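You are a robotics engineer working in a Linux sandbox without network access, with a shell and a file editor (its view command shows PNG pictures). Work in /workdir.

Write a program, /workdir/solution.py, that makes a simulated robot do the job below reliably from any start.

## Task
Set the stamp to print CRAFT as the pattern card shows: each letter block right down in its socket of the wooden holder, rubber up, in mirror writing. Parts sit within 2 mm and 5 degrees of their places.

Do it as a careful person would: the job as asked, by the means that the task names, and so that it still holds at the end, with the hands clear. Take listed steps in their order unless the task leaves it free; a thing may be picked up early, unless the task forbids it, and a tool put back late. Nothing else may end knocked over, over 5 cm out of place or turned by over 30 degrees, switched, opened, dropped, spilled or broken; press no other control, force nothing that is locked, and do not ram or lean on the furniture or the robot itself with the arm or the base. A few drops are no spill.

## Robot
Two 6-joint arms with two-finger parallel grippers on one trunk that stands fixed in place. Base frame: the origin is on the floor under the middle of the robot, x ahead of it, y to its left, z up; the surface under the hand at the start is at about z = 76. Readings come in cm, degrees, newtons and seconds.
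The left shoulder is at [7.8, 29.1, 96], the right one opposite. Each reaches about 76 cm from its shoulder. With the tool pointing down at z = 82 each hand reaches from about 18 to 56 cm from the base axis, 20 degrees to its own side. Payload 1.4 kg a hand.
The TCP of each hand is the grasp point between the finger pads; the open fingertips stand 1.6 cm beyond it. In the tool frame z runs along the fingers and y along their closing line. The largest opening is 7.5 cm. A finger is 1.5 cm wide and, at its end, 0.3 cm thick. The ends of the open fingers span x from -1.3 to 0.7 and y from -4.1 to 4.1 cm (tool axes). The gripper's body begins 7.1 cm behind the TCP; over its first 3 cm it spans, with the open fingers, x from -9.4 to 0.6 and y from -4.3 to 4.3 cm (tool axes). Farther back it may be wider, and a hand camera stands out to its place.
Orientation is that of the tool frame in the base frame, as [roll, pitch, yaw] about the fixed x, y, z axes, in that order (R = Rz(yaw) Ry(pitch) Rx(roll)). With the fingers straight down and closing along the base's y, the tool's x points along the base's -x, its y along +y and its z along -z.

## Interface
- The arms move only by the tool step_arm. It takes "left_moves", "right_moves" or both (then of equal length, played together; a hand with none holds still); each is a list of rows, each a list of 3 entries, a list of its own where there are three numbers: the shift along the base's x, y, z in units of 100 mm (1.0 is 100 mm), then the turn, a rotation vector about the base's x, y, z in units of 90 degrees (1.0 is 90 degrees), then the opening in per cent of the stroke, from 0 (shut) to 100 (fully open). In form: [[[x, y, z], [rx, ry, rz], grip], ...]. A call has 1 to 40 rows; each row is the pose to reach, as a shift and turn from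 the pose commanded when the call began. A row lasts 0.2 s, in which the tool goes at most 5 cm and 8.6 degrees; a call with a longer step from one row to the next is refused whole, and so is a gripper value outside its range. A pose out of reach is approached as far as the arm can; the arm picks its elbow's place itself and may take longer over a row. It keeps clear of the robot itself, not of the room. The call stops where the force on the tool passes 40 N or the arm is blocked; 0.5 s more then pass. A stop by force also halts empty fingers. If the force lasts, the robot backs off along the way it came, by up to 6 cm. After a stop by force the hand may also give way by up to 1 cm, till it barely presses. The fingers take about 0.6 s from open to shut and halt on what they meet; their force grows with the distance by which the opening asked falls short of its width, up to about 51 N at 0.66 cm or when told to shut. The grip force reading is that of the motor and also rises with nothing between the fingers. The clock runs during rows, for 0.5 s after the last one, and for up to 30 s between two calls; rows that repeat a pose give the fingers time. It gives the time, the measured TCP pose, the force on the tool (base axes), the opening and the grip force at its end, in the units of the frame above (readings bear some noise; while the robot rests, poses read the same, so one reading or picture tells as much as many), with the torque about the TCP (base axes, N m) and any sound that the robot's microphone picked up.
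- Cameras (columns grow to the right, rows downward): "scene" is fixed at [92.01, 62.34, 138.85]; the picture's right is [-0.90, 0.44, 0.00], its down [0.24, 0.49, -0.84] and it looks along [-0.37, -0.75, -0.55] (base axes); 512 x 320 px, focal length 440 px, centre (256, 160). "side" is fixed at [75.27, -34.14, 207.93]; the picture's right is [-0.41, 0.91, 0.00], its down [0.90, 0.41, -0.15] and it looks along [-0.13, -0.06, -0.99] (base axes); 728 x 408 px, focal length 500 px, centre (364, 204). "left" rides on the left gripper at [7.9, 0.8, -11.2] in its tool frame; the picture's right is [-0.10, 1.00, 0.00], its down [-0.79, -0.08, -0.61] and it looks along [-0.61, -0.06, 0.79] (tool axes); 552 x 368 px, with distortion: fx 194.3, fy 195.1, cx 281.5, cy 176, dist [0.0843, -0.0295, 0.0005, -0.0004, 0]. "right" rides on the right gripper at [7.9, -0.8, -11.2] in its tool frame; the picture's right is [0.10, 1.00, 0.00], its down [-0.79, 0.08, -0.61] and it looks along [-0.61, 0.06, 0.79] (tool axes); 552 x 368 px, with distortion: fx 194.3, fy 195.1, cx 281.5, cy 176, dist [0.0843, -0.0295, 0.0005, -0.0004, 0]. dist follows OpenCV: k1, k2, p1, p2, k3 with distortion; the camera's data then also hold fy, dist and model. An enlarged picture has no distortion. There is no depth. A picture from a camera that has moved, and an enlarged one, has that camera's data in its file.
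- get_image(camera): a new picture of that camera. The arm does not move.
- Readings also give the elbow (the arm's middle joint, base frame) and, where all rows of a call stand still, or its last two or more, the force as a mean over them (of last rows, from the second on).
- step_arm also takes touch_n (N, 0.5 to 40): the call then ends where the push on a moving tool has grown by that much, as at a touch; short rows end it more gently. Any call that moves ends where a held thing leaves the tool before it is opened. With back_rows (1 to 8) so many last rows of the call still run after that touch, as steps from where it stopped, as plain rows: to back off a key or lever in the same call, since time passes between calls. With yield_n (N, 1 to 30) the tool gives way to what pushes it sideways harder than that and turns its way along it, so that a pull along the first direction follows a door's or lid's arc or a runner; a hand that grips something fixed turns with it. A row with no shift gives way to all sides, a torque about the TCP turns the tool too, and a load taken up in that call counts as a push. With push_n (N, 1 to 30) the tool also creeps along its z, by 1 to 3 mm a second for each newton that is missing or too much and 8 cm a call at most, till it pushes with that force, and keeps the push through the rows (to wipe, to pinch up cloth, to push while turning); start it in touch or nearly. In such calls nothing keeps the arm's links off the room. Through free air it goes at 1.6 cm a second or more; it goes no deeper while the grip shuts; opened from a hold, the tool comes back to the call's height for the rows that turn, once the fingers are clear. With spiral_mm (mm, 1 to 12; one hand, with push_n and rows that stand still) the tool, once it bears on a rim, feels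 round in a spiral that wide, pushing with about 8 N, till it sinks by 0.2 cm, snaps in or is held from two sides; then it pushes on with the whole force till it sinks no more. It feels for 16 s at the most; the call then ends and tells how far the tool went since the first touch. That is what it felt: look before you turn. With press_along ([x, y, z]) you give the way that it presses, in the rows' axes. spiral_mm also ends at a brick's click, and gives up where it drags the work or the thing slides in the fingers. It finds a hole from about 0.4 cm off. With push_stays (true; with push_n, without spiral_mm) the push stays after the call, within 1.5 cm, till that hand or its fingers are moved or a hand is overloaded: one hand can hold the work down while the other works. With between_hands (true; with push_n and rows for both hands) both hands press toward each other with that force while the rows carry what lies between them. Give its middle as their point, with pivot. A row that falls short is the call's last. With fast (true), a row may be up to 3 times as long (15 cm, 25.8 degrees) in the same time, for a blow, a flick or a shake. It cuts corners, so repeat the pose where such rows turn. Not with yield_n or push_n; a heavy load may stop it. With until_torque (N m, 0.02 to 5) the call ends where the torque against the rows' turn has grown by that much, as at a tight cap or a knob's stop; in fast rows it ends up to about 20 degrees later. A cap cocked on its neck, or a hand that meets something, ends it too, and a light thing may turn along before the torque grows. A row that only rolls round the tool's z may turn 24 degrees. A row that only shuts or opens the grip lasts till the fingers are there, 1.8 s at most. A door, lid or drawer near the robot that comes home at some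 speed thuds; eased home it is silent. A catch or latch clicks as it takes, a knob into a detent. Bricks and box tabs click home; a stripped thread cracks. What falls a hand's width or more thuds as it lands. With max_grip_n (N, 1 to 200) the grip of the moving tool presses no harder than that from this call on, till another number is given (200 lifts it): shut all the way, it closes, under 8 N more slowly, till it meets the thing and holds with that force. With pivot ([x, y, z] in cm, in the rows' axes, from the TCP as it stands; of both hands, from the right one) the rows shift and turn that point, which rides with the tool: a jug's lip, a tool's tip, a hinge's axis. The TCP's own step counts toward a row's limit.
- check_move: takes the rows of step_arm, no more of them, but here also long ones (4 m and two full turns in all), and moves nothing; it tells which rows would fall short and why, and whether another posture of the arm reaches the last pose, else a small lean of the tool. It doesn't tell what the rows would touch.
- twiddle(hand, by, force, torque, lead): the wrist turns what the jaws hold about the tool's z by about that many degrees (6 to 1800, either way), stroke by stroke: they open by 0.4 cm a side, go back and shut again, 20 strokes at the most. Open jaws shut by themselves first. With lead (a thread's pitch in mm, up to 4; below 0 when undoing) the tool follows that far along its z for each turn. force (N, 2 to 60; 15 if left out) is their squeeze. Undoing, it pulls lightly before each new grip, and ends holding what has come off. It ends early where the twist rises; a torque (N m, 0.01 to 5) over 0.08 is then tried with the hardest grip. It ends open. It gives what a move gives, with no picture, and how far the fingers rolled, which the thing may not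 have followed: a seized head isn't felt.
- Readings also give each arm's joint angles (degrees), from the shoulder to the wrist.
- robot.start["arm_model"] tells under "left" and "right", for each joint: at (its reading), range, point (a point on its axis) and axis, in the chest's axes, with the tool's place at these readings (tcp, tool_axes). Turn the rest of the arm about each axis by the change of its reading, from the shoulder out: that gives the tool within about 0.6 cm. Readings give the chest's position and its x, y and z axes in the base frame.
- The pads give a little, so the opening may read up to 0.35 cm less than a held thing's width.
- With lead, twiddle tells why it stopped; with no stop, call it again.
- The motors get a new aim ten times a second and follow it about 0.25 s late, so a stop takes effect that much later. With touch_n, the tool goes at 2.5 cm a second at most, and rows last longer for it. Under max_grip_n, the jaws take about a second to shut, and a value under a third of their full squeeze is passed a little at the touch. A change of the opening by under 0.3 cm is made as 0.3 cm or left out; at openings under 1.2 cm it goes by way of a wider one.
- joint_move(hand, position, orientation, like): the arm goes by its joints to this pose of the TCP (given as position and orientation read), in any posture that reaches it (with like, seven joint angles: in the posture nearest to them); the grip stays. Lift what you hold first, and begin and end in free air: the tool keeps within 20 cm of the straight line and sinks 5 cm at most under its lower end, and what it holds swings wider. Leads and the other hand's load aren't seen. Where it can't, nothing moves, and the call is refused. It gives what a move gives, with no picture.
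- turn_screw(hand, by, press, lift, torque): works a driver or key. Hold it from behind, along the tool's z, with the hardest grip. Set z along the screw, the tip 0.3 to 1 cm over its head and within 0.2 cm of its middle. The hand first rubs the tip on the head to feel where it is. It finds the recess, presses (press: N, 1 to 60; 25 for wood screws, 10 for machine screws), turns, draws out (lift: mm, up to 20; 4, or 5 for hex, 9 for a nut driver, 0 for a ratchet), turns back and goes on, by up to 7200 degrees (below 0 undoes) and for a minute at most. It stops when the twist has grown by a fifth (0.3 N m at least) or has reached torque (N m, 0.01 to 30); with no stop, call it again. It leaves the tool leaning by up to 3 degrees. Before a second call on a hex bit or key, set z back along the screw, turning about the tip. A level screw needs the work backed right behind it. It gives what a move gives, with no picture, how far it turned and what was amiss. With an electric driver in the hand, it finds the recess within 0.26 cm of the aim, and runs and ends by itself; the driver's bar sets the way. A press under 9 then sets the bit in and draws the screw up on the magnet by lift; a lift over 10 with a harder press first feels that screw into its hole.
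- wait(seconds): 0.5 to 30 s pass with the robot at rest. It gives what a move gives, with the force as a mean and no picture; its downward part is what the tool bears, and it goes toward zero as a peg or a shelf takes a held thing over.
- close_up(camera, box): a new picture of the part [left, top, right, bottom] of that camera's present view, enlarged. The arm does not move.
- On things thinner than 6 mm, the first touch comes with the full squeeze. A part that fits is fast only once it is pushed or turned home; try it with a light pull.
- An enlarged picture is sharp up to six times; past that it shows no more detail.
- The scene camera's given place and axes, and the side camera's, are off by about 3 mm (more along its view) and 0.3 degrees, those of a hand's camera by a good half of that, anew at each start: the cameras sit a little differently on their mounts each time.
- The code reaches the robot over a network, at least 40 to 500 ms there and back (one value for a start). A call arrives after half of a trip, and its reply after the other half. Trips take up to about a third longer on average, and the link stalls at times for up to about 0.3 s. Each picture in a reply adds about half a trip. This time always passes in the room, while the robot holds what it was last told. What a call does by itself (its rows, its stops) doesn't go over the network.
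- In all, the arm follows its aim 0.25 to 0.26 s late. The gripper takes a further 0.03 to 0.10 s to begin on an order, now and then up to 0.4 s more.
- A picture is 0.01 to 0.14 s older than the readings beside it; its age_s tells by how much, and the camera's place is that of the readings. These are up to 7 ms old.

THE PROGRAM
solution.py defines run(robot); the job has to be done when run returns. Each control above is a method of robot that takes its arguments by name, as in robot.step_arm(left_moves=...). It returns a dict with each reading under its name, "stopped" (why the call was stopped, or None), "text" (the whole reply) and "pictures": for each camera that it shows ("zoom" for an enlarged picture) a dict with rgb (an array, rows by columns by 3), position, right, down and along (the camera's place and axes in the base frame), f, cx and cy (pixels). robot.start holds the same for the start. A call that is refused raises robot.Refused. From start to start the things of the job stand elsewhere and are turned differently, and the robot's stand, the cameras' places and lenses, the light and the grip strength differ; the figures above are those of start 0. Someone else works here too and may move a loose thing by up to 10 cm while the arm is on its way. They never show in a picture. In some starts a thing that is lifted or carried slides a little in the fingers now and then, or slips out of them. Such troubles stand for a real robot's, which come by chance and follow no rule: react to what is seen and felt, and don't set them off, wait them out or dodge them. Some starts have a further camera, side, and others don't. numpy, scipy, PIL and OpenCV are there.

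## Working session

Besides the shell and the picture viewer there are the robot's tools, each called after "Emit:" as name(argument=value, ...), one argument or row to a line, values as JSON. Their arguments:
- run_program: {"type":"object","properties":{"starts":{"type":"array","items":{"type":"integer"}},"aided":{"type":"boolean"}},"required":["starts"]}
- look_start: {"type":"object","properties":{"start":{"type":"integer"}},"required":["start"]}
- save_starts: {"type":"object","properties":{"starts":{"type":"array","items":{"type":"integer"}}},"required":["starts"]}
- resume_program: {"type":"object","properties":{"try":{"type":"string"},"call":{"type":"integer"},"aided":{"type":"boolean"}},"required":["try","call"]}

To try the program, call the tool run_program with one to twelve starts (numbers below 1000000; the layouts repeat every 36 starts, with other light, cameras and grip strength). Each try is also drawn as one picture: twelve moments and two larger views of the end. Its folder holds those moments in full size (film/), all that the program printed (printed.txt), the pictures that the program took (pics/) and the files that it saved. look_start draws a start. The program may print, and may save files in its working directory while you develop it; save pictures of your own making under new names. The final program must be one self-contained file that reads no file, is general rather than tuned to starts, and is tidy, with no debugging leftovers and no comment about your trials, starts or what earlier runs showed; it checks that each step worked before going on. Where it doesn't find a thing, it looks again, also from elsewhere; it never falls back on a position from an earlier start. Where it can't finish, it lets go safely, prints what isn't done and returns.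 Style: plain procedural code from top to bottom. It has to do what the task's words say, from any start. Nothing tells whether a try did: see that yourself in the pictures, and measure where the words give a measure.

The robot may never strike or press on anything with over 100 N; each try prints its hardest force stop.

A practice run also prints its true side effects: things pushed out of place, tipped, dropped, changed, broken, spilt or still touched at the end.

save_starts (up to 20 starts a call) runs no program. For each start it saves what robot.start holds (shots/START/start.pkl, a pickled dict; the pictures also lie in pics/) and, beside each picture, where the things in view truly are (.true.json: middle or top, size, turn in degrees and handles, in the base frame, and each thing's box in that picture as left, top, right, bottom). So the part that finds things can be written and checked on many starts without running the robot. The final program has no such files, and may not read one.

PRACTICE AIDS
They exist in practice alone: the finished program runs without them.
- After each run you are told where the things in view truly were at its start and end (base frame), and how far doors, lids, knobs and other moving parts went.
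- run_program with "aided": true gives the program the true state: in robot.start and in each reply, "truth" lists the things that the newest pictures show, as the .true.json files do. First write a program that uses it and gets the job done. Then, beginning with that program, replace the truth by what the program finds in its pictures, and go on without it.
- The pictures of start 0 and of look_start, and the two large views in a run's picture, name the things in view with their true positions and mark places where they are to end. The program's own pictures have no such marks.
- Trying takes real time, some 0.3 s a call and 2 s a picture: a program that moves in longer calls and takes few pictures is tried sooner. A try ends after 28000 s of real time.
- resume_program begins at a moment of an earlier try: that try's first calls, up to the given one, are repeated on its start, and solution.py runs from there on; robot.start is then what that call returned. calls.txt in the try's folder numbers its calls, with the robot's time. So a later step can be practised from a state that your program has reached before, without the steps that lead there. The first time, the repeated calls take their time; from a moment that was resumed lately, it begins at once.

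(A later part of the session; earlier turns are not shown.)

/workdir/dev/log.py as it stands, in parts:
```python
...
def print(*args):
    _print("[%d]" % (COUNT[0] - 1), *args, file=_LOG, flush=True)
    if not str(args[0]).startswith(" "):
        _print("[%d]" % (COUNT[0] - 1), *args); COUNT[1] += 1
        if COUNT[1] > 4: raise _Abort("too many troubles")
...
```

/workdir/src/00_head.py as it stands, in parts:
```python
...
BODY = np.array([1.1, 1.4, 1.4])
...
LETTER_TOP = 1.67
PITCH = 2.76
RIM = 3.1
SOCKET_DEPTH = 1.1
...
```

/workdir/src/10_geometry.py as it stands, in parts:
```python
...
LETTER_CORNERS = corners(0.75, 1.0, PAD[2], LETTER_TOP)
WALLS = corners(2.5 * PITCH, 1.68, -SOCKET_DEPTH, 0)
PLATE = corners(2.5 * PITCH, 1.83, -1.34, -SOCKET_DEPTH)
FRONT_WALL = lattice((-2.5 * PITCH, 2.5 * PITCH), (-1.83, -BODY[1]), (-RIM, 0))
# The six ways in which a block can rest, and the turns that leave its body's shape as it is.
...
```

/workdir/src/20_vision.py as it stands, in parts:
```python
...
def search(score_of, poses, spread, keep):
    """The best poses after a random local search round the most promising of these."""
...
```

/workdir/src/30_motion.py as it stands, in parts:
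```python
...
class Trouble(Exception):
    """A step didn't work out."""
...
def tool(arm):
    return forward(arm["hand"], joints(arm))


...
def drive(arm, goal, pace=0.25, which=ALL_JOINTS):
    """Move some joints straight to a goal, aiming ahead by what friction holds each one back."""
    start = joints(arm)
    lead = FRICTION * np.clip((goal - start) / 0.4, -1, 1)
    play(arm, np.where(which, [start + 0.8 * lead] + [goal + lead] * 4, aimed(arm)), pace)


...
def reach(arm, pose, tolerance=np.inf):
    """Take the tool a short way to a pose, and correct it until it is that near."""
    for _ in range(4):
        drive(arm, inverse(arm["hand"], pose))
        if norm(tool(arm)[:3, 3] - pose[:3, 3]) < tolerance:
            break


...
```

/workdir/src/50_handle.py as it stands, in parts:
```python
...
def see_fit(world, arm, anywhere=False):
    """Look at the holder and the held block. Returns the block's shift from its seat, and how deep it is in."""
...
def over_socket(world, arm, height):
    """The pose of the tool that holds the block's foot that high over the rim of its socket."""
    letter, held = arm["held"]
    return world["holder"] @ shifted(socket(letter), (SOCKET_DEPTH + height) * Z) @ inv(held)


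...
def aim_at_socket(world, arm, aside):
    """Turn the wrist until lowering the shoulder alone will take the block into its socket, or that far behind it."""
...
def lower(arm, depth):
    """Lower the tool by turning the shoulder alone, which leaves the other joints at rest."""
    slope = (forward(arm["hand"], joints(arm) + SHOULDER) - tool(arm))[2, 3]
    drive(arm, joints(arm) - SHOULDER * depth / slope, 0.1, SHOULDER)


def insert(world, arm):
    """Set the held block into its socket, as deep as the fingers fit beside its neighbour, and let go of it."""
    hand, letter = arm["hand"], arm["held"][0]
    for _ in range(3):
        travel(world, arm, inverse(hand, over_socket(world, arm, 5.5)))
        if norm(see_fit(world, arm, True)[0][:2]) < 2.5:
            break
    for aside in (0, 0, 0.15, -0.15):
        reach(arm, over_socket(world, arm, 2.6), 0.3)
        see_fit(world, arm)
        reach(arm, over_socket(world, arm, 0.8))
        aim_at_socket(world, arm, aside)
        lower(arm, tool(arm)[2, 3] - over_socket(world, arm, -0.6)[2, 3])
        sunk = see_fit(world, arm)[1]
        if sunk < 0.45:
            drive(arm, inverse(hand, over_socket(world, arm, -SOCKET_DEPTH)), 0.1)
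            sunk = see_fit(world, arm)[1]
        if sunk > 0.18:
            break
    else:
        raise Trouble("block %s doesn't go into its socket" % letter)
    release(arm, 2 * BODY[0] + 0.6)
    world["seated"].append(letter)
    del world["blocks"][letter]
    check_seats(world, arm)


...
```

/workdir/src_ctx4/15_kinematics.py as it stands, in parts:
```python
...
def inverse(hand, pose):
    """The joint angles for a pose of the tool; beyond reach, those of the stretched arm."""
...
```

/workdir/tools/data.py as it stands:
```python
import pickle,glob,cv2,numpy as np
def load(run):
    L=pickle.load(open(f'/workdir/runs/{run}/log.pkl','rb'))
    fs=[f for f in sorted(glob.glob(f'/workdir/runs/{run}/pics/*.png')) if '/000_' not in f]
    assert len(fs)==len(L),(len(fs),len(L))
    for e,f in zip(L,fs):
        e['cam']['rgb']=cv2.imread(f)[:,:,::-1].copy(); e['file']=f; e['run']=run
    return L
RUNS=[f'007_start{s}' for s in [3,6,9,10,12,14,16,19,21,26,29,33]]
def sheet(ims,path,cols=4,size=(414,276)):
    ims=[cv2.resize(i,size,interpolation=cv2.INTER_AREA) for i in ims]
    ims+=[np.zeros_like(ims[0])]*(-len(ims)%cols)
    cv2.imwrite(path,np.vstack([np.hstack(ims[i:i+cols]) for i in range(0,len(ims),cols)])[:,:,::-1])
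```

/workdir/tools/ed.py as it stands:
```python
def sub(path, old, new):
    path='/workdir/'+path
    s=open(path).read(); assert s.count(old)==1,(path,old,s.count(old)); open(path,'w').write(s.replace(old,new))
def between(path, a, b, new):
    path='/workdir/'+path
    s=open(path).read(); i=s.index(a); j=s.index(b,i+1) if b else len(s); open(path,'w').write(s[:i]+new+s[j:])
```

View /workdir/out/a.png

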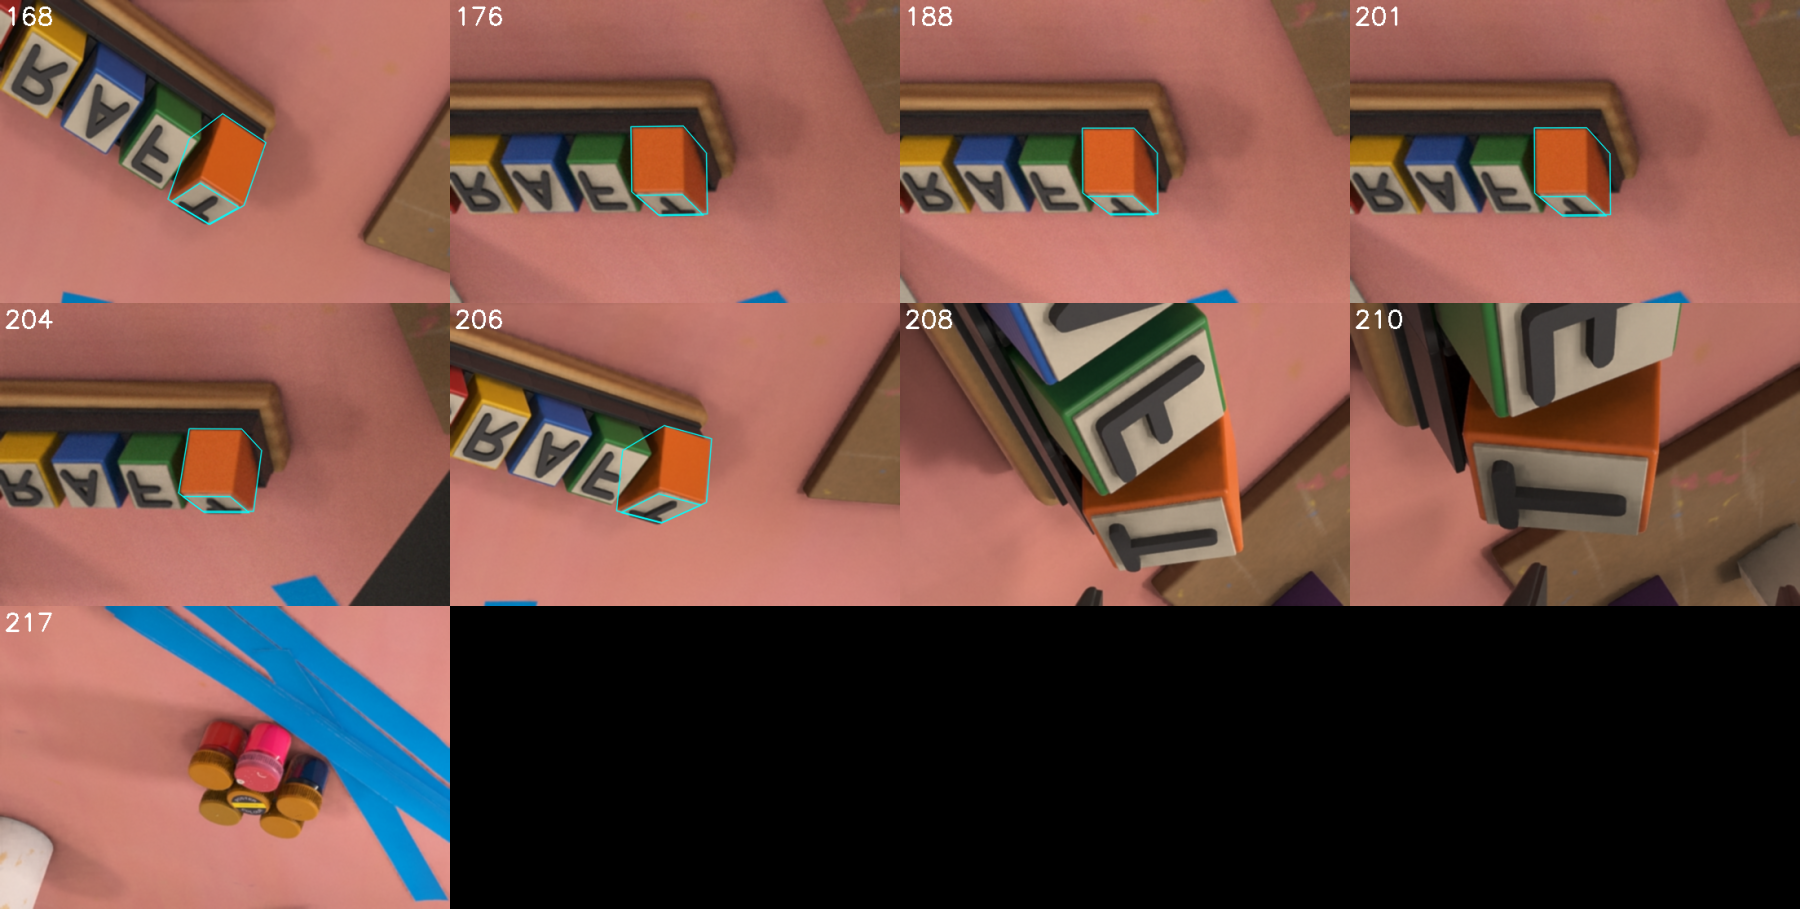

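Emit:
run_program(
  starts=[3,5,2,4,8,10,11,13,15,16],
  aided=true,
)

```text
start 3: the program ran to its end; ended at 816 s after 453 calls; force stops 0; side effects: none; picture: runs/019_start3/film.png
truly, at the start (base frame, cm): stamp holder middle [46.4, -15.1, 77.5], turned -99.0 degrees; red letter block middle [38.3, -11.3, 77.5], turned -5.0 degrees; yellow letter block middle [59.7, -12.1, 77.5], turned -105.0 degrees; blue letter block middle [54.8, 17.7, 77.4], turned -13.0 degrees; green letter block middle [36.5, 9.1, 77.5], turned -50.0 degrees; orange letter block middle [50.3, 7.6, 78.3], turned -111.0 degrees; stamp pattern card middle [42.5, -35.6, 81.5], turned -119.0 degrees; purple letter block middle [49.0, 2.8, 78.3], turned -13.0 degrees; white letter block middle [43.8, 6.6, 78.3], turned -97.0 degrees; letter board middle [46.7, 5.9, 76.4], turned -103.0 degrees; folded paper strip middle [69.5, -16.6, 76.4], its own corners [[58.7, -18.5, 76.0], [74.0, -17.6, 76.2], [77.4, -14.5, 76.3], [58.7, -15.7, 76.1]], 94% lying open; felt pen middle [61.7, 23.2, 76.6], turned -175.0 degrees
truly, at the end (base frame, cm): stamp holder middle [46.1, -16.2, 77.5], turned -98.0 degrees; red letter block middle [45.3, -21.6, 79.5], turned -98.0 degrees; yellow letter block middle [45.7, -18.9, 79.5], turned -98.0 degrees; blue letter block middle [46.1, -16.2, 79.5], turned -98.0 degrees; green letter block middle [46.5, -13.5, 79.5], turned -98.0 degrees; orange letter block middle [46.9, -10.7, 79.5], turned -98.0 degrees; stamp pattern card middle [42.5, -35.6, 81.5], turned -119.0 degrees; white letter block middle [43.8, 6.6, 78.3], turned -97.0 degrees
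truly, parts that move: peg's sprung half turns from 0 (shut) to 14 (open) degrees: -0 at the start, -0 to -0 on the way, -0 at the end; peg's sprung half turns from 0 (shut) to 14 (open) degrees: -0 at the start, -0 to -0 on the way, -0 at the end; peg's sprung half turns from 0 (shut) to 14 (open) degrees: -0 at the start, -0 to -0 on the way, -0 at the end
[198] The stamp is set to print CRAFT.

start 5: the program ran to its end; ended at 780 s after 431 calls; force stops 0; side effects: none; picture: runs/019_start5/film.png
truly, at the start (base frame, cm): stamp holder middle [45.5, -12.2, 77.5], turned -105.0 degrees; red letter block middle [41.9, 4.9, 78.3], turned 62.0 degrees; yellow letter block middle [63.9, 0.4, 77.5], turned 65.0 degrees; blue letter block middle [60.6, 17.8, 77.5], turned -111.0 degrees; green letter block middle [40.1, 26.4, 77.5], turned 146.0 degrees; orange letter block middle [46.5, 13.6, 78.3], turned -100.0 degrees; white letter block middle [40.4, 11.4, 78.3], turned -86.0 degrees; letter board middle [43.4, 11.3, 76.4], turned -92.0 degrees; purple letter block middle [46.2, 8.7, 78.3], turned -2.0 degrees; stamp pattern card middle [47.0, -34.7, 81.5], turned -109.0 degrees; pen cap middle [57.2, 24.6, 76.6], turned -169.0 degrees; felt pen middle [56.2, 29.9, 76.6], turned -169.0 degrees; peg's sprung half middle [66.7, 27.8, 77.1], turned to -0.0 degrees (shut 0.0, open 14.0); folded paper strip middle [68.0, -8.8, 76.4], its own corners [[57.4, -11.8, 76.0], [72.6, -9.4, 76.2], [75.6, -5.9, 76.3], [57.2, -9.1, 76.1]], 94% lying open; clothes peg middle [66.5, 28.3, 76.4], turned -68.0 degrees
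truly, at the end (base frame, cm): stamp holder middle [44.9, -13.2, 77.5], turned -105.0 degrees; red letter block middle [43.5, -18.5, 79.5], turned -104.0 degrees; yellow letter block middle [44.2, -15.8, 79.5], turned -104.0 degrees; blue letter block middle [44.9, -13.2, 79.5], turned -104.0 degrees; green letter block middle [45.6, -10.6, 79.5], turned -104.0 degrees; orange letter block middle [46.2, -7.9, 79.5], turned -105.0 degrees; stamp pattern card middle [47.0, -34.7, 81.5], turned -109.0 degrees; white letter block middle [40.4, 11.4, 78.3], turned -86.0 degrees; felt pen middle [56.2, 29.9, 76.6], turned -169.0 degrees; letter board middle [43.4, 11.3, 76.4], turned -92.0 degrees; pen cap middle [57.2, 24.6, 76.6], turned -169.0 degrees; purple letter block middle [46.2, 8.7, 78.3], turned -2.0 degrees; paper circle middle [62.3, -50.8, 76.0], its own corners [[60.4, -49.0, 76.0], [60.5, -52.8, 76.0], [64.3, -52.7, 76.0], [64.2, -48.9, 76.0]], 100% lying open; glue cap middle [68.6, -42.6, 83.4], turned -88.0 degrees
truly, parts that move: peg's sprung half turns from 0 (shut) to 14 (open) degrees: -0 at the start, -0 to -0 on the way, -0 at the end; glue stick knob turns from 0 (shut) to 360 (open) degrees: -0 at the start, -0 to -0 on the way, -0 at the end; peg's sprung half turns from 0 (shut) to 14 (open) degrees: -0 at the start, -0 to -0 on the way, -0 at the end; peg's sprung half turns from 0 (shut) to 14 (open) degrees: -0 at the start, -0 to -0 on the way, -0 at the end
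[172] The stamp is set to print CRAFT.

start 2: the program ran to its end; ended at 515 s after 352 calls; force stops 0; side effects: none; picture: runs/019_start2/film.png
truly, at the start (base frame, cm): stamp holder middle [38.7, -12.2, 77.5], turned -85.0 degrees; red letter block middle [31.3, -0.9, 78.3], turned 162.0 degrees; yellow letter block middle [49.2, -17.8, 77.5], turned 172.0 degrees; blue letter block middle [56.4, 14.2, 77.5], turned -53.0 degrees; green letter block middle [36.4, 13.3, 78.3], turned 169.0 degrees; orange letter block middle [42.0, 10.0, 78.3], turned -106.0 degrees; stamp pattern card middle [39.8, -38.7, 81.5], turned -95.0 degrees; purple letter block middle [41.1, 5.1, 78.3], turned -8.0 degrees; white letter block middle [35.6, 8.4, 78.3], turned -92.0 degrees; felt pen middle [52.2, 26.3, 76.6], turned -172.0 degrees; letter board middle [38.6, 8.0, 76.4], turned -98.0 degrees; pen cap middle [53.1, 20.9, 76.6], turned -172.0 degrees; lamp head middle [68.1, 52.0, 106.1], turned to 27.6 degrees (shut -20.0, open 70.0); folded paper strip middle [62.5, -12.9, 76.4], its own corners [[51.8, -15.5, 76.0], [67.1, -13.6, 76.2], [70.3, -10.3, 76.3], [51.7, -12.7, 76.1]], 94% lying open; lamp switch middle [65.7, 48.3, 78.7], turned to 12.0 degrees (shut -12.0, open 12.0); peg's sprung half middle [62.6, 23.7, 77.1], turned to -0.0 degrees (shut 0.0, open 14.0)
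truly, at the end (base frame, cm): stamp holder middle [38.4, -13.3, 77.5], turned -84.0 degrees; red letter block middle [39.0, -18.8, 79.5], turned -84.0 degrees; yellow letter block middle [38.7, -16.0, 79.5], turned -84.0 degrees; blue letter block middle [38.5, -13.3, 79.5], turned -84.0 degrees; green letter block middle [38.2, -10.6, 79.5], turned -84.0 degrees; orange letter block middle [37.9, -7.9, 79.5], turned -84.0 degrees; stamp pattern card middle [39.8, -38.7, 81.5], turned -95.0 degrees; felt pen middle [52.2, 26.3, 76.6], turned -172.0 degrees; white letter block middle [35.6, 8.4, 78.3], turned -92.0 degrees; pen cap middle [53.1, 20.9, 76.6], turned -172.0 degrees; glue cap middle [61.8, -46.7, 83.4], turned -90.0 degrees; letter board middle [38.6, 8.0, 76.4], turned -98.0 degrees; paper circle middle [55.3, -54.6, 76.0], its own corners [[53.4, -52.7, 76.0], [53.4, -56.5, 76.0], [57.2, -56.5, 76.0], [57.2, -52.7, 76.0]], 100% lying open; glue stick middle [61.8, -46.7, 80.3], turned -90.0 degrees; purple letter block middle [41.1, 5.1, 78.3], turned -8.0 degrees
truly, parts that move: lamp head turns from -20 (shut) to 70 (open) degrees: 27.6 at the start, 27.6 to 27.6 on the way, 27.6 at the end; lamp switch turns from -12 (shut) to 12 (open) degrees: 12 at the start, 12 to 12 on the way, 12 at the end; peg's sprung half turns from 0 (shut) to 14 (open) degrees: -0 at the start, -0 to -0 on the way, -0 at the end; glue stick knob turns from 0 (shut) to 360 (open) degrees: -0 at the start, -0 to -0 on the way, -0 at the end
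[151] The stamp is set to print CRAFT.

start 4: the program ran to its end; ended at 748 s after 434 calls; force stops 0; side effects: none; picture: runs/019_start4/film.png
truly, at the start (base frame, cm): stamp holder middle [36.5, -19.6, 77.5], turned -100.0 degrees; red letter block middle [25.8, -18.9, 77.5], turned 120.0 degrees; yellow letter block middle [46.0, -12.2, 77.5], turned 82.0 degrees; blue letter block middle [42.5, 8.7, 78.3], turned -89.0 degrees; green letter block middle [27.5, 4.2, 77.5], turned 120.0 degrees; orange letter block middle [42.3, 3.9, 78.3], turned -101.0 degrees; stamp pattern card middle [40.4, -41.1, 81.5], turned -111.0 degrees; purple letter block middle [41.8, -1.0, 78.3], turned -3.0 degrees; folded paper strip middle [60.4, -19.7, 76.4], its own corners [[49.5, -21.4, 76.0], [64.9, -20.8, 76.2], [68.3, -17.7, 76.3], [49.7, -18.7, 76.1]], 94% lying open; white letter block middle [36.1, 1.9, 78.3], turned -87.0 degrees; letter board middle [39.1, 1.7, 76.4], turned -93.0 degrees; glue cap middle [56.9, -53.3, 83.4], turned -95.0 degrees; paper strip middle [63.2, -36.4, 76.1], its own corners [[73.5, -25.5, 76.1], [51.4, -45.4, 76.1], [53.0, -47.4, 76.1], [75.2, -27.4, 76.1]], 100% lying open; felt pen middle [53.4, 20.2, 76.6], turned -176.0 degrees; glue stick middle [56.9, -53.3, 80.3], turned -95.0 degrees; paper strip middle [69.0, -34.9, 76.1], its own corners [[79.3, -24.1, 76.2], [57.0, -43.7, 76.2], [58.8, -45.6, 76.1], [81.0, -26.1, 76.0]], 100% lying open
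truly, at the end (base frame, cm): stamp holder middle [35.6, -20.9, 77.5], turned -100.0 degrees; red letter block middle [34.7, -26.2, 79.5], turned -100.0 degrees; yellow letter block middle [35.1, -23.5, 79.5], turned -100.0 degrees; blue letter block middle [35.6, -20.8, 79.5], turned -100.0 degrees; green letter block middle [36.1, -18.2, 79.5], turned -100.0 degrees; orange letter block middle [36.5, -15.4, 79.5], turned -100.0 degrees; stamp pattern card middle [40.4, -41.1, 81.5], turned -111.0 degrees; glue cap middle [56.9, -53.3, 83.4], turned -95.0 degrees; glue stick middle [56.9, -53.3, 80.3], turned -95.0 degrees; paper circle middle [49.7, -60.7, 76.0], its own corners [[48.0, -58.6, 76.0], [47.7, -62.4, 76.0], [51.5, -62.8, 76.0], [51.8, -59.0, 76.0]], 100% lying open; felt pen middle [53.4, 20.2, 76.6], turned -176.0 degrees; white letter block middle [36.1, 1.9, 78.3], turned -87.0 degrees; pen cap middle [53.8, 14.8, 76.6], turned -176.0 degrees; paper strip middle [63.2, -36.4, 76.1], its own corners [[73.5, -25.5, 76.1], [51.4, -45.4, 76.1], [53.0, -47.4, 76.1], [75.2, -27.4, 76.1]], 100% lying open
truly, parts that move: glue stick knob turns from 0 (shut) to 360 (open) degrees: -0 at the start, -0 to -0 on the way, -0 at the end; peg's sprung half turns from 0 (shut) to 14 (open) degrees: -0 at the start, -0 to -0 on the way, -0 at the end
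[34] Trouble: block C is not where it was.
[194] The stamp is set to print CRAFT.

start 8: the program ran to its end; ended at 648 s after 411 calls; force stops 0; side effects: none; picture: runs/019_start8/film.png
truly, at the start (base frame, cm): stamp holder middle [44.8, -7.6, 77.5], turned -77.0 degrees; red letter block middle [45.4, 5.7, 78.3], turned -49.0 degrees; yellow letter block middle [54.3, 4.8, 77.5], turned -10.0 degrees; blue letter block middle [52.5, 27.5, 77.5], turned 144.0 degrees; green letter block middle [32.5, 20.5, 77.5], turned 53.0 degrees; orange letter block middle [48.2, 16.9, 78.3], turned -100.0 degrees; stamp pattern card middle [45.8, -28.1, 81.5], turned -125.0 degrees; white letter block middle [42.0, 14.7, 78.3], turned -86.0 degrees; purple letter block middle [47.8, 12.0, 78.3], turned -2.0 degrees; letter board middle [45.0, 14.6, 76.4], turned -92.0 degrees; felt pen middle [58.6, 33.4, 76.6], turned -174.0 degrees
truly, at the end (base frame, cm): stamp holder middle [45.0, -8.6, 77.5], turned -75.0 degrees; red letter block middle [46.4, -13.9, 79.5], turned -75.0 degrees; yellow letter block middle [45.7, -11.3, 79.5], turned -75.0 degrees; blue letter block middle [45.0, -8.6, 79.5], turned -75.0 degrees; green letter block middle [44.4, -6.0, 79.5], turned -75.0 degrees; orange letter block middle [43.6, -3.3, 79.5], turned -75.0 degrees; stamp pattern card middle [45.8, -28.1, 81.5], turned -125.0 degrees; white letter block middle [42.0, 14.7, 78.3], turned -86.0 degrees; letter board middle [45.0, 14.6, 76.4], turned -92.0 degrees; purple letter block middle [47.8, 12.0, 78.3], turned -2.0 degrees; felt pen middle [58.6, 33.4, 76.6], turned -174.0 degrees; paper circle middle [58.9, -47.5, 76.0], its own corners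 [[57.1, -45.5, 76.0], [56.9, -49.3, 76.0], [60.7, -49.5, 76.0], [60.9, -45.7, 76.0]], 100% lying open; pen cap middle [59.2, 28.1, 76.6], turned -174.0 degrees; glue cap middle [65.7, -39.8, 83.4], turned -92.0 degrees; glue stick middle [65.7, -39.8, 80.3], turned -92.0 degrees; paper slip middle [57.4, -59.5, 76.0], its own corners [[53.6, -54.3, 76.0], [53.8, -64.8, 76.0], [61.2, -64.6, 76.0], [61.0, -54.1, 76.0]], 100% lying open
truly, parts that move: peg's sprung half turns from 0 (shut) to 14 (open) degrees: -0 at the start, -0 to -0 on the way, -0 at the end
[56] Trouble: block R is not where it was.
[171] The stamp is set to print CRAFT.

start 10: the program ran to its end; ended at 742 s after 472 calls; force stops 0; side effects: none; picture: runs/019_start10/film.png
truly, at the start (base frame, cm): stamp holder middle [43.8, -14.2, 77.5], turned -70.0 degrees; red letter block middle [33.4, -14.2, 77.5], turned -112.0 degrees; yellow letter block middle [50.3, 0.6, 77.9], turned -98.0 degrees; blue letter block middle [29.8, 11.2, 77.5], turned 108.0 degrees; green letter block middle [39.3, 22.8, 77.5], turned -126.0 degrees; orange letter block middle [44.7, 10.2, 78.3], turned -93.0 degrees; white letter block middle [38.8, 7.2, 78.3], turned -79.0 degrees; letter board middle [41.8, 7.5, 76.4], turned -85.0 degrees; purple letter block middle [44.9, 5.3, 78.3], turned 5.0 degrees; pen cap middle [54.1, 22.8, 76.6], turned -166.0 degrees; felt pen middle [52.7, 28.0, 76.6], turned -166.0 degrees; stamp pattern card middle [49.1, -37.7, 81.5], turned -118.0 degrees; peg's sprung half middle [63.4, 26.5, 77.1], turned to -0.0 degrees (shut 0.0, open 14.0); clothes peg middle [63.1, 27.1, 76.4], turned -65.0 degrees; paper strip middle [68.9, 13.6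, 76.1], its own corners [[82.3, 19.7, 76.1], [54.7, 10.0, 76.1], [55.6, 7.5, 76.0], [83.2, 17.2, 76.1]], 100% lying open; paper strip middle [69.1, 11.8, 76.1], its own corners [[83.2, 16.2, 76.1], [54.3, 9.7, 76.1], [55.1, 7.1, 76.3], [84.0, 13.6, 76.0]], 100% lying open
truly, at the end (base frame, cm): stamp holder middle [43.6, -15.1, 77.5], turned -69.0 degrees; red letter block middle [45.5, -20.3, 79.5], turned -69.0 degrees; yellow letter block middle [44.5, -17.7, 79.5], turned -69.0 degrees; blue letter block middle [43.6, -15.1, 79.5], turned -69.0 degrees; green letter block middle [42.6, -12.6, 79.5], turned -69.0 degrees; orange letter block middle [41.7, -10.0, 79.5], turned -69.0 degrees; stamp pattern card middle [49.1, -37.7, 81.5], turned -118.0 degrees; felt pen middle [52.7, 28.0, 76.6], turned -166.0 degrees; white letter block middle [38.8, 7.2, 78.3], turned -79.0 degrees; pen cap middle [54.1, 22.8, 76.6], turned -166.0 degrees; letter board middle [41.8, 7.5, 76.4], turned -85.0 degrees; purple letter block middle [44.9, 5.3, 78.3], turned 5.0 degrees
truly, parts that move: peg's sprung half turns from 0 (shut) to 14 (open) degrees: -0 at the start, -0 to -0 on the way, -0 at the end; glue stick knob turns from 0 (shut) to 360 (open) degrees: -0 at the start, -0 to -0 on the way, -0 at the end
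[199] The stamp is set to print CRAFT.

start 11: the program ran to its end; ended at 717 s after 439 calls; force stops 0; side effects: none; picture: runs/019_start11/film.png
truly, at the start (base frame, cm): stamp holder middle [51.5, -14.8, 77.5], turned -50.0 degrees; red letter block middle [46.9, -1.0, 78.3], turned -117.0 degrees; yellow letter block middle [58.6, 1.1, 77.9], turned -116.0 degrees; blue letter block middle [60.9, 17.2, 77.5], turned -134.0 degrees; green letter block middle [37.0, -4.2, 77.5], turned 24.0 degrees; orange letter block middle [53.1, 10.8, 78.3], turned -94.0 degrees; white letter block middle [47.2, 8.0, 78.3], turned -80.0 degrees; purple letter block middle [53.3, 5.9, 78.3], turned 4.0 degrees; stamp pattern card middle [59.3, -34.2, 81.5], turned -78.0 degrees; letter board middle [50.2, 8.2, 76.4], turned -86.0 degrees; felt pen middle [61.3, 28.4, 76.6], turned -164.0 degrees; pen cap middle [62.8, 23.2, 76.6], turned -164.0 degrees
truly, at the end (base frame, cm): stamp holder middle [51.7, -15.3, 77.5], turned -50.0 degrees; red letter block middle [55.2, -19.5, 79.5], turned -50.0 degrees; yellow letter block middle [53.4, -17.4, 79.5], turned -50.0 degrees; blue letter block middle [51.7, -15.3, 79.5], turned -50.0 degrees; green letter block middle [49.9, -13.2, 79.5], turned -50.0 degrees; orange letter block middle [48.1, -11.1, 79.5], turned -50.0 degrees; stamp pattern card middle [59.3, -34.2, 81.5], turned -78.0 degrees; white letter block middle [47.2, 8.0, 78.3], turned -80.0 degrees; felt pen middle [61.3, 28.4, 76.6], turned -164.0 degrees
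truly, parts that move: peg's sprung half turns from 0 (shut) to 14 (open) degrees: -0 at the start, -0 to -0 on the way, -0 at the end
[174] The stamp is set to print CRAFT.

start 13: the program ran to its end; ended at 784 s after 466 calls; force stops 0; side effects: none; picture: runs/019_start13/film.png
truly, at the start (base frame, cm): stamp holder middle [50.7, -8.9, 77.5], turned -93.0 degrees; red letter block middle [42.6, 1.1, 77.5], turned 155.0 degrees; yellow letter block middle [50.2, 6.7, 78.3], turned -160.0 degrees; blue letter block middle [63.6, 21.3, 77.5], turned -28.0 degrees; green letter block middle [38.4, 11.6, 77.5], turned 133.0 degrees; orange letter block middle [54.3, 17.0, 78.3], turned -98.0 degrees; white letter block middle [48.2, 14.6, 78.3], turned -84.0 degrees; letter board middle [51.2, 14.6, 76.4], turned -90.0 degrees; purple letter block middle [54.1, 12.1, 78.3], turned 0.0 degrees; stamp pattern card middle [51.6, -32.0, 81.5], turned -124.0 degrees; pen cap middle [64.9, 27.7, 76.6], turned -171.0 degrees; felt pen middle [64.1, 33.0, 76.6], turned -171.0 degrees
truly, at the end (base frame, cm): stamp holder middle [50.5, -9.8, 77.5], turned -91.0 degrees; red letter block middle [50.3, -15.2, 79.5], turned -91.0 degrees; yellow letter block middle [50.4, -12.5, 79.5], turned -91.0 degrees; blue letter block middle [50.5, -9.8, 79.5], turned -91.0 degrees; green letter block middle [50.6, -7.0, 79.5], turned -91.0 degrees; orange letter block middle [50.6, -4.3, 79.5], turned -91.0 degrees; stamp pattern card middle [51.6, -32.0, 81.5], turned -124.0 degrees; white letter block middle [48.2, 14.6, 78.3], turned -84.0 degrees; letter board middle [51.2, 14.6, 76.4], turned -90.0 degrees; purple letter block middle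 [54.1, 12.1, 78.3], turned 0.0 degrees; felt pen middle [64.1, 33.0, 76.6], turned -171.0 degrees
truly, parts that move: glue stick knob turns from 0 (shut) to 360 (open) degrees: -0 at the start, -0 to -0 on the way, -0 at the end; peg's sprung half turns from 0 (shut) to 14 (open) degrees: -0 at the start, -0 to -0 on the way, -0 at the end
[185] The stamp is set to print CRAFT.

start 15: the program ran to its end; ended at 631 s after 363 calls; force stops 0; side effects: none; picture: runs/019_start15/film.png
truly, at the start (base frame, cm): stamp holder middle [50.6, -23.9, 77.5], turned -109.0 degrees; red letter block middle [38.4, -8.8, 77.5], turned -43.0 degrees; yellow letter block middle [49.8, -9.6, 78.3], turned 140.0 degrees; blue letter block middle [57.8, 12.7, 77.5], turned 100.0 degrees; green letter block middle [45.6, 15.0, 77.5], turned -153.0 degrees; orange letter block middle [53.1, -0.4, 78.3], turned -102.0 degrees; white letter block middle [46.9, -2.4, 78.3], turned -88.0 degrees; purple letter block middle [52.6, -5.3, 78.3], turned -4.0 degrees; letter board middle [49.9, -2.6, 76.4], turned -94.0 degrees; stamp pattern card middle [49.1, -47.8, 81.5], turned -131.0 degrees; folded paper strip middle [73.6, -22.3, 76.4], its own corners [[62.9, -24.7, 76.0], [78.2, -23.1, 76.2], [81.4, -19.8, 76.3], [62.8, -22.0, 76.1]], 94% lying open
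truly, at the end (base frame, cm): stamp holder middle [50.0, -24.7, 77.5], turned -108.0 degrees; red letter block middle [48.3, -29.9, 79.5], turned -108.0 degrees; yellow letter block middle [49.1, -27.3, 79.5], turned -108.0 degrees; blue letter block middle [50.0, -24.7, 79.5], turned -108.0 degrees; green letter block middle [50.8, -22.1, 79.5], turned -107.0 degrees; orange letter block middle [51.7, -19.4, 79.5], turned -108.0 degrees; stamp pattern card middle [49.1, -47.8, 81.5], turned -131.0 degrees
truly, parts that move: peg's sprung half turns from 0 (shut) to 14 (open) degrees: -0 at the start, -0 to -0 on the way, -0 at the end; peg's sprung half turns from 0 (shut) to 14 (open) degrees: -0 at the start, -0 to -0 on the way, -0 at the end; peg's sprung half turns from 0 (shut) to 14 (open) degrees: -0 at the start, -0 to -0 on the way, -0 at the end
[147] The stamp is set to print CRAFT.

start 16: the program ran to its end; ended at 621 s after 409 calls; force stops 0; side effects: none; picture: runs/019_start16/film.png
truly, at the start (base frame, cm): stamp holder middle [50.0, -22.0, 77.5], turned -84.0 degrees; red letter block middle [32.7, -8.4, 77.5], turned -35.0 degrees; yellow letter block middle [48.0, -13.0, 77.1], turned 139.0 degrees; blue letter block middle [59.7, 6.3, 77.5], turned -134.0 degrees; green letter block middle [49.0, 14.8, 77.5], turned -91.0 degrees; orange letter block middle [51.1, 1.5, 78.3], turned -101.0 degrees; stamp pattern card middle [47.1, -44.3, 81.5], turned -113.0 degrees; white letter block middle [44.9, -0.5, 78.3], turned -87.0 degrees; purple letter block middle [50.6, -3.4, 78.3], turned -3.0 degrees; letter board middle [47.8, -0.7, 76.4], turned -93.0 degrees; felt pen middle [61.6, 18.0, 76.6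], turned -174.0 degrees
truly, at the end (base frame, cm): stamp holder middle [49.7, -23.0, 77.5], turned -83.0 degrees; red letter block middle [50.3, -28.4, 79.5], turned -83.0 degrees; yellow letter block middle [50.0, -25.7, 79.5], turned -83.0 degrees; blue letter block middle [49.7, -22.9, 79.5], turned -83.0 degrees; green letter block middle [49.4, -20.3, 79.5], turned -83.0 degrees; orange letter block middle [49.0, -17.5, 79.5], turned -83.0 degrees; stamp pattern card middle [47.1, -44.3, 81.5], turned -113.0 degrees
truly, parts that move: peg's sprung half turns from 0 (shut) to 14 (open) degrees: -0 at the start, -0 to -0 on the way, -0 at the end; peg's sprung half turns from 0 (shut) to 14 (open) degrees: -0 at the start, -0 to -0 on the way, -0 at the end; peg's sprung half turns from 0 (shut) to 14 (open) degrees: -0 at the start, -0 to -0 on the way, -0 at the end
[83] Pressing block C down.
[159] The stamp is set to print CRAFT.
```

```bash
cd /workdir && cat > tools/t_ins.py <<'EOF'
import sys,re,glob,numpy as np
np.set_printoptions(precision=2,suppress=True,linewidth=170)
rows={l:[] for l in 'CRAFT'}
for run in sys.argv[1:]:
    L=open(run+'/log.txt').read().split('\n'); letter=None; fits=[]; land=None; lands=0; tries=0; prev=''
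    for l in L:
        m=re.match(r'\[(\d+)\]\s+held (\w)',l)
        if m: letter=m[2]
        m=re.match(r'\[(\d+)\]\s+landing \[(.*?)\]',l)
        if m:
            tries+=len(fits)>1
            land=np.array(m[2].split(),float); fits=[]; lands+=1
        m=re.match(r'\[(\d+)\]\s+fit \[(.*?)\] sunk (.*)',l)
        if m: fits.append((int(m[1]),np.array(m[2].split()+[m[3]],float)))
        if ' seated C' in l and land is not None and fits:
            rows[letter].append((run[5:],tries,lands,land,fits)); land=None; lands=0; tries=0; fits=[]
for l in rows:
    v=np.array([r[4][-1][1] for r in rows[l]]); print(l,len(v),'mean',v.mean(0)[[0,1,5]],'sd',v.std(0)[[0,1,5]],'z+sunk %.2f'%(v[:,2]+v[:,6]).mean(),'aims',[r[2] for r in rows[l]])
    for run,tries,lands,land,fits in rows[l]:
        if tries>1 or fits[-1][1][6]<.4: print('  ',run.ljust(12),tries,lands,land,fits[-1][0],len(fits),fits[0][1][[0,1,2,6]],fits[-1][1][[0,1,2,6]])
EOF
python3 tools/t_ins.py runs/019*; tools/lg 019_start16 83 86 "seated [AFT]|saw|grasp"; grep -h "seated" runs/019*/log.txt | awk '$(NF-2)>0.4 && $(NF-2)<0.78' | cut -c1-120; grep -c "held" runs/019*/log.txt | tr '\n' ' '; grep " held" runs/019*/log.txt | python3 -c "
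import sys,re,numpy as np
for l in sys.stdin:
    v=np.array(re.search(r'held \w \[(.*?)\]',l)[1].split(),float); sh=float(re.search(r'share (\S+)',l)[1])
    if abs(v[:3]).max()>.4 or abs(v[3:]).max()>6 or sh<.5: print(re.sub(r' +',' ',re.sub(r' free \[.*?\]','',l[5:]))[:170].strip())
"
```

```text
C 10 mean [ 0.01 -0.06  0.42] sd [0.02 0.02 0.18] z+sunk 1.09 aims [2, 2, 3, 2, 2, 3, 2, 2, 3, 2]
R 10 mean [ 0.01 -0.04  0.36] sd [0.01 0.02 0.09] z+sunk 1.05 aims [4, 4, 4, 3, 2, 3, 3, 2, 3, 4]
A 10 mean [-0.02 -0.11 -0.26] sd [0.02 0.01 0.22] z+sunk 1.12 aims [13, 2, 5, 4, 2, 3, 10, 5, 6, 2]
   019_start10  4 13 [-0.01  0.04 -0.1 ] 144 2 [-0.03 -0.1   0.76  0.31] [-0.03 -0.13  0.25  0.83]
   019_start3   4 10 [-0.05  0.04  0.04] 143 2 [-0.02 -0.12  0.75  0.36] [-0.01 -0.12  0.25  0.88]
F 10 mean [-0.04 -0.07 -0.49] sd [0.02 0.02 0.25] z+sunk 1.10 aims [2, 3, 3, 4, 2, 2, 6, 7, 2, 2]
   019_start4   2 7 [-0.    0.03  0.03] 169 2 [-0.09  0.15  1.28  0.03] [-0.02 -0.07  0.48  0.8 ]
T 10 mean [ 0.01  0.04 -0.57] sd [0.03 0.05 0.27] z+sunk 0.97 aims [4, 5, 4, 4, 3, 4, 3, 5, 3, 4]
[83] holder [ 50.15 -21.84 79.2 -0.03 0.11 7.28]
[83] seated C [ 0. -0. 0.18 0.03 0.08 0.17] match 0.89 reverse 0.47
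[83] seated R [ 0. 0. 0.19 -0.02 0.07 0.02] match 0.82 reverse 0.31
[83] Pressing block C down.
[84] holder [ 49.96 -22.23 79.32 -0.27 0.63 6.73]
[85] holder [ 50.15 -21.81 79.28 -0.01 0.06 7.28]
[85] seated C [ 0.01 -0. 0.14 0.05 0.13 0.16] match 0.88 reverse 0.48
[85] seated R [ 0.01 0. 0.18 -0.03 0.12 -0.02] match 0.85 reverse 0.30
[92]   seated R [-0.    0.    0.15 -0.06 -0.07 -0.11] match 0.76 reverse 0.41
runs/019_start10/log.txt:64 runs/019_start11/log.txt:46 runs/019_start13/log.txt:52 runs/019_start15/log.txt:45 runs/019_start16/log.txt:43 runs/019_start2/log.txt:41 runs/019_start3/log.txt:61 runs/019_start4/log.txt:52 runs/019_start5/log.txt:49 runs/019_start8/log.txt:41 019_start11/log.txt:[53] held R [-0.61 0.09 2.32 0.21 28.24 -0.22] share 0.00 share 0.77 merit 8.86 sure 0.60 match 0.00 score 6.55
019_start11/log.txt:[54] held R [-0.63 0.13 2.4 0.2 28.87 -0.22] share 0.00 share 0.91 merit 9.17 sure 0.53 match 0.00 score 6.44
019_start11/log.txt:[62] held R [ 0.07 -0. 0.07 -0.12 6.27 0.1 ] share 0.99 share 0.99 merit 12.53 sure 0.91 match 0.00 score 9.56
```

```bash
cd /workdir && for a in "019_start10 100 144" "019_start3 105 143" "019_start4 145 169"; do tools/lg $a "holder|held|settled|saw|grasp|seated|rest" | awk '/landing/{l=$0} /fit/{split($0,a," "); gsub(/\[ ?/,"",$0); split($0,a," "); if(a[5]<1.35){if(l)print l; l=""; print}}'; echo; done; tools/lg 019_start11 46 62 "holder|seated" | cut -c1-140; python3 tools/replay.py 019_start11 "[50,51,52,53,56,62]" 3
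```

```text
[126] landing [ 0.01 -0.02 -0.07] height 0.81
130] fit -0.01 0.24 1.34 0.87 0.16 -0.07] sunk 0.00
[140] landing [-0.01 0.04 -0.1 ] height 0.96
142] fit -0.03 -0.1 0.76 -1.01 0.1 -0.47] sunk 0.31
144] fit -0.03 -0.13 0.25 -0.14 0.02 -0.51] sunk 0.83

[107] landing [0.02 0.03 0.03] height 0.49
109] fit -0.06 0.1 1.33 0.56 -0.82 0.01] sunk 0.00
111] fit -0.06 0.11 1.33 0.38 -0.45 -0.24] sunk 0.00
[117] landing [0.03 0.05 0.09] height 0.98
119] fit -0.03 0.13 1.33 0.25 -0.24 0.05] sunk 0.00
121] fit -0.04 0.13 1.33 0.35 -0.23 0.02] sunk 0.00
[129] landing [-0. 0.02 -0.04] height 0.42
131] fit -0.06 0.24 1.33 0.79 -0.08 -0.05] sunk 0.00
133] fit -0.08 0.23 1.33 0.96 -0.1 -0.1 ] sunk 0.00
[139] landing [-0.05 0.04 0.04] height 0.88
141] fit -0.02 -0.12 0.75 -0.72 -0.42 -0.13] sunk 0.36
143] fit -0.01 -0.12 0.25 -0.38 -0.22 -0.08] sunk 0.88

[151] landing [ 0.02 0.04 -0.03] height 0.57
153] fit -0.07 0.17 1.28 -0.65 -0.33 -0.02] sunk 0.03
155] fit -0.05 0.15 1.28 -0.29 -0.05 0. ] sunk 0.03
[165] landing [-0. 0.03 0.03] height 0.71
167] fit -0.09 0.15 1.28 -0.55 -0.11 0.04] sunk 0.03
169] fit -0.02 -0.07 0.48 -0.35 -0.02 -1.03] sunk 0.80

[46] grasp R left 0.0 0.0 0.0 0.0 k 1 phi 320 cost 5.7 [-27. 68. -47. -46. -7. 8.]
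[47] saw E [50.98 5.49 78.24] [53.46 5.77 77.97] up [-0.02 -0.06 1. ] share 0.59 sure 14.09 match 0.90 score 11.83
[48] saw R [56.82 1.12 77.39] [58.76 -4.98 79.35] up [0.13 0.16 0.98] share 0.61 sure 0.00 match 0.00 score 5.56
[48] grasp R right 0.0 0.0 0.0 0.0 k 0 phi 340 cost 5.1 [ 24. 61. -36. -54. 2. -16.]
[49] saw R [58.76 -4.98 79.35] [59.87 -6.76 77.45] up [ 1. 0.02 -0. ] share 0.80 sure 0.61 match 0.00 score 11.06
[49] grasp R right 0.0 0.0 0.0 0.0 k 2 phi 240 cost 10.4 [ 25. 62. -35. -56. -10. -17.]
[50] saw R [59.69 -6.79 77.6 ] [59.77 -6.78 77.36] up [1. 0.03 0.01] share 0.92 sure 1.00 match 0.00 score 10.59
[50] grasp R right 0.0 0.0 0.0 0.0 k 2 phi 240 cost 10.0 [ 25. 62. -35. -57. -9. -17.]
[51] saw R [59.75 -6.76 77.38] [59.89 -6.85 77.44] up [1. 0.03 0.01] share 0.98 sure 0.92 match 0.00 score 9.80
[51] at grasp [-0.14 -0.06 0.12 0.06 -0.09 -0.35] seen shift [ 0.12 -0.07 0.07]
[52] saw R [59.87 -6.83 77.45] [59.94 -6.87 77.44] up [ 1. 0.03 -0.01] share 0.59 sure 0.82 match 0.00 score 4.53
[52] at grasp [-0.19 0.15 0.11 0.02 0.14 0.08] seen shift [ 0.13 0.03 -0.05]
[52] opening 2.75 [-0.2 0.13 0.11 0.02 0.14 -0.02]
[53] held R [-0.61 0.09 2.32 0.21 28.24 -0.22] share 0.00 share 0.77 sure 0.60 match 0.00 score 6.55
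[53] rest [36. 3.5 77.1] up [1. 0. 0.] tip 0 cost 9.4 [ 55. 50. -13. -34. -30. -96.]
[54] held R [-0.63 0.13 2.4 0.2 28.87 -0.22] share 0.00 share 0.91 sure 0.53 match 0.00 score 6.44
[54] rest [36. 3.5 77.1] up [1. 0. 0.] tip 0 cost 9.4 [ 55. 50. -13. -34. -30. -96.]
[55] taken 0.00
[55] down 0.3 [-0.2 0.25 0.26 0.38 -0.21 0.02]
[56] saw F [35.55 -5.06 77.1 ] [35.97 -4.21 78.19] up [-0.03 0.04 1. ] share 0.77 sure 5.59 match 0.82 score 9.04
[57] saw R [36. 3.5 77.1] [35.52 3.85 77.67] up [1. 0.03 0.02] share 0.99 sure 1.08 match 0.00 score 11.24
[57] grasp R right 0.0 0.0 0.0 0.0 k 2 phi 300 cost 7.1 [ 33. 61. -23. -28. 29. -71.]
[58] saw F [35.76 -3.9 78.47] None
[59] saw R [35.52 3.87 77.68] [35.51 3.85 77.53] up [ 1. -0.03 0.01] share 0.97 sure 1.46 match 0.00 score 9.41
[59] grasp R right 0.0 0.0 0.0 0.0 k 2 phi 300 cost 6.4 [ 33. 61. -23. -29. 29. -71.]
[60] saw R [35.49 3.83 77.6 ] [35.37 3.98 77.57] up [ 1. 0.03 -0. ] share 0.97 sure 1.39 match 0.00 score 9.50
[60] at grasp [ 0.11 -0.36 0.01 -0.32 -0.35 0.06] seen shift [-0.1 0.16 0.02]
[61] saw R [35.39 3.99 77.62] [35.35 4.02 77.49] up [ 0.99 -0.02 -0.11] share 0.99 sure 1.38 match 0.00 score 9.36
[61] at grasp [ 0.21 -0.2 -0.04 -0.34 -0.29 -0.11] seen shift [ 0. -0.02 -0.04]
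[61] opening 2.72 [ 0.2 -0.2 -0.04 -0.34 -0.29 -0.11]
[62] held R [ 0.07 -0. 0.07 -0.12 6.27 0.1 ] share 0.99 share 0.99 sure 0.91 match 0.00 score 9.56
[62] rest [ 38.5 -11.5 77.4] up [0. 0. 1.] tip 20 cost 6.1 [ 33. 17. 58. -121. -10. -9.]
6
```

View /workdir/out/a.png

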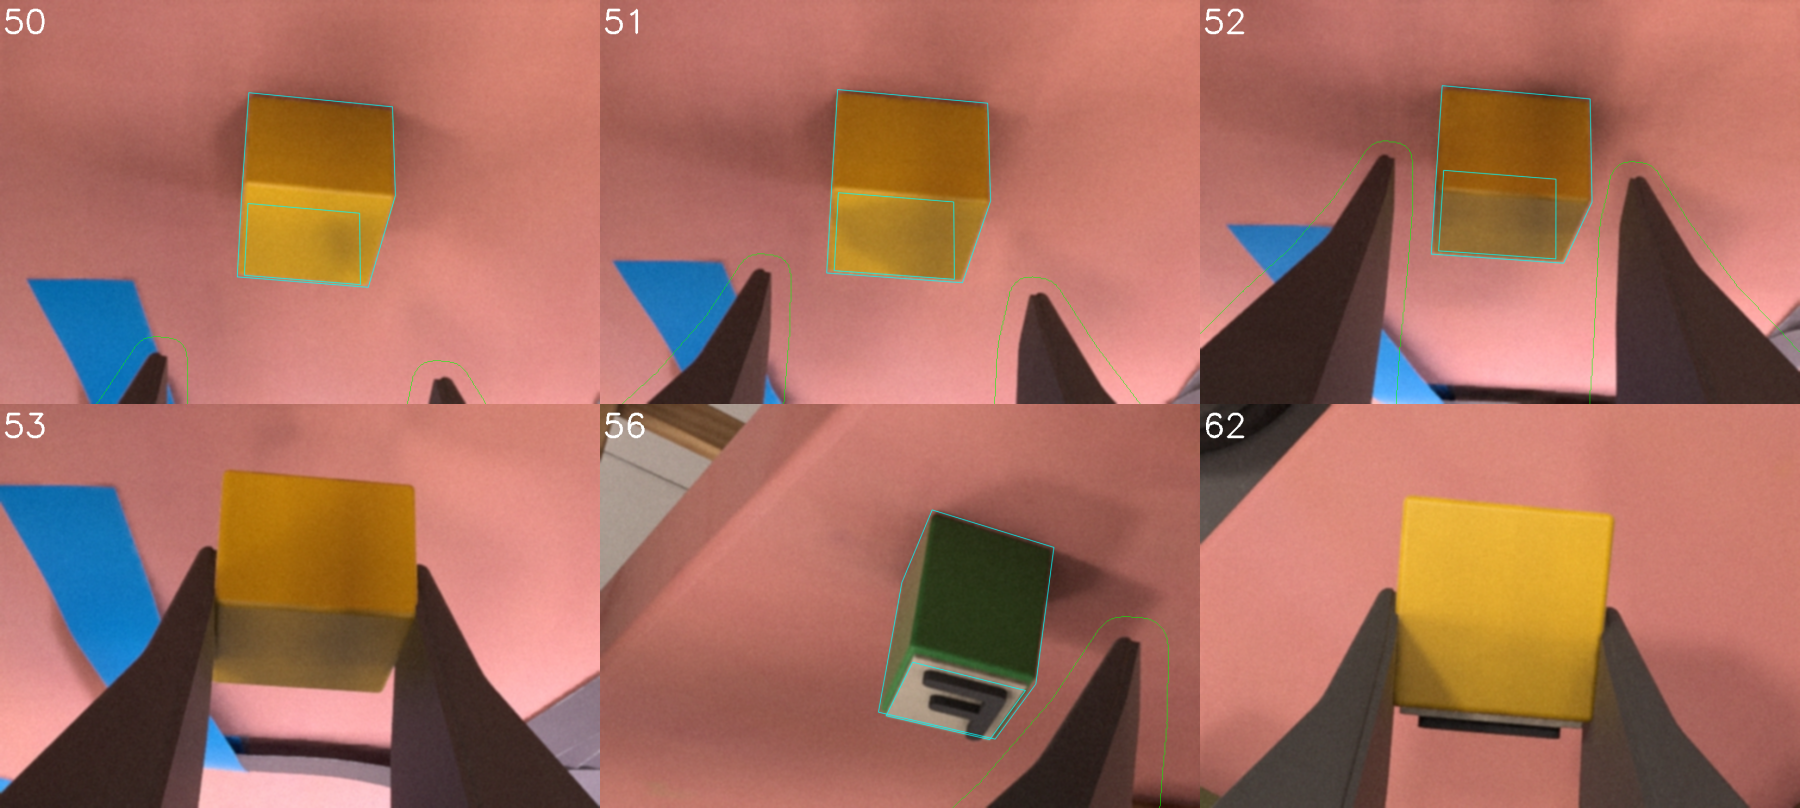

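```bash
cd /workdir && python3 - <<'EOF'
import sys; sys.path.insert(0,'tools')
from ed import *
sub('src/00_head.py','PITCH = 2.76','PITCH = 2.74')
p='src/10_geometry.py'
sub(p,'1.68, -SOCKET_DEPTH, 0)','1.67, -SOCKET_DEPTH, 0)')
sub(p,'1.83, -1.34,','1.82, -1.33,')
sub(p,'(-1.83, -BODY','(-1.82, -BODY')
p='src/50_handle.py'
between(p,'    for aside in (0, 0, 0.15','    else:\n        raise Trouble("block %s doesn','''    aside = 0
    for further in (0, 0, -0.1, 0.1):
        reach(arm, over_socket(world, arm, 2.6), 0.3)
        see_fit(world, arm)
        reach(arm, over_socket(world, arm, 0.8))
        aim_at_socket(world, arm, aside + further)
        lower(arm, tool(arm)[2, 3] - over_socket(world, arm, -0.6)[2, 3])
        shift, sunk = see_fit(world, arm)
        if sunk < 0.4:
            drive(arm, inverse(hand, over_socket(world, arm, -SOCKET_DEPTH)), 0.1)
            shift, sunk = see_fit(world, arm)
        if sunk > 0.18:
            break
        # The block stands on the rim, which tells how far it was misjudged along the camera's slanting view.
        aside = np.clip(0.65 * (SOCKET_DEPTH - shift[2]), -0.25, 0.25)
''')
EOF
python3 tools/build.py dev/log.py && python3 -c "import solution" && rm -f log.txt
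```

```text
(no output)
```

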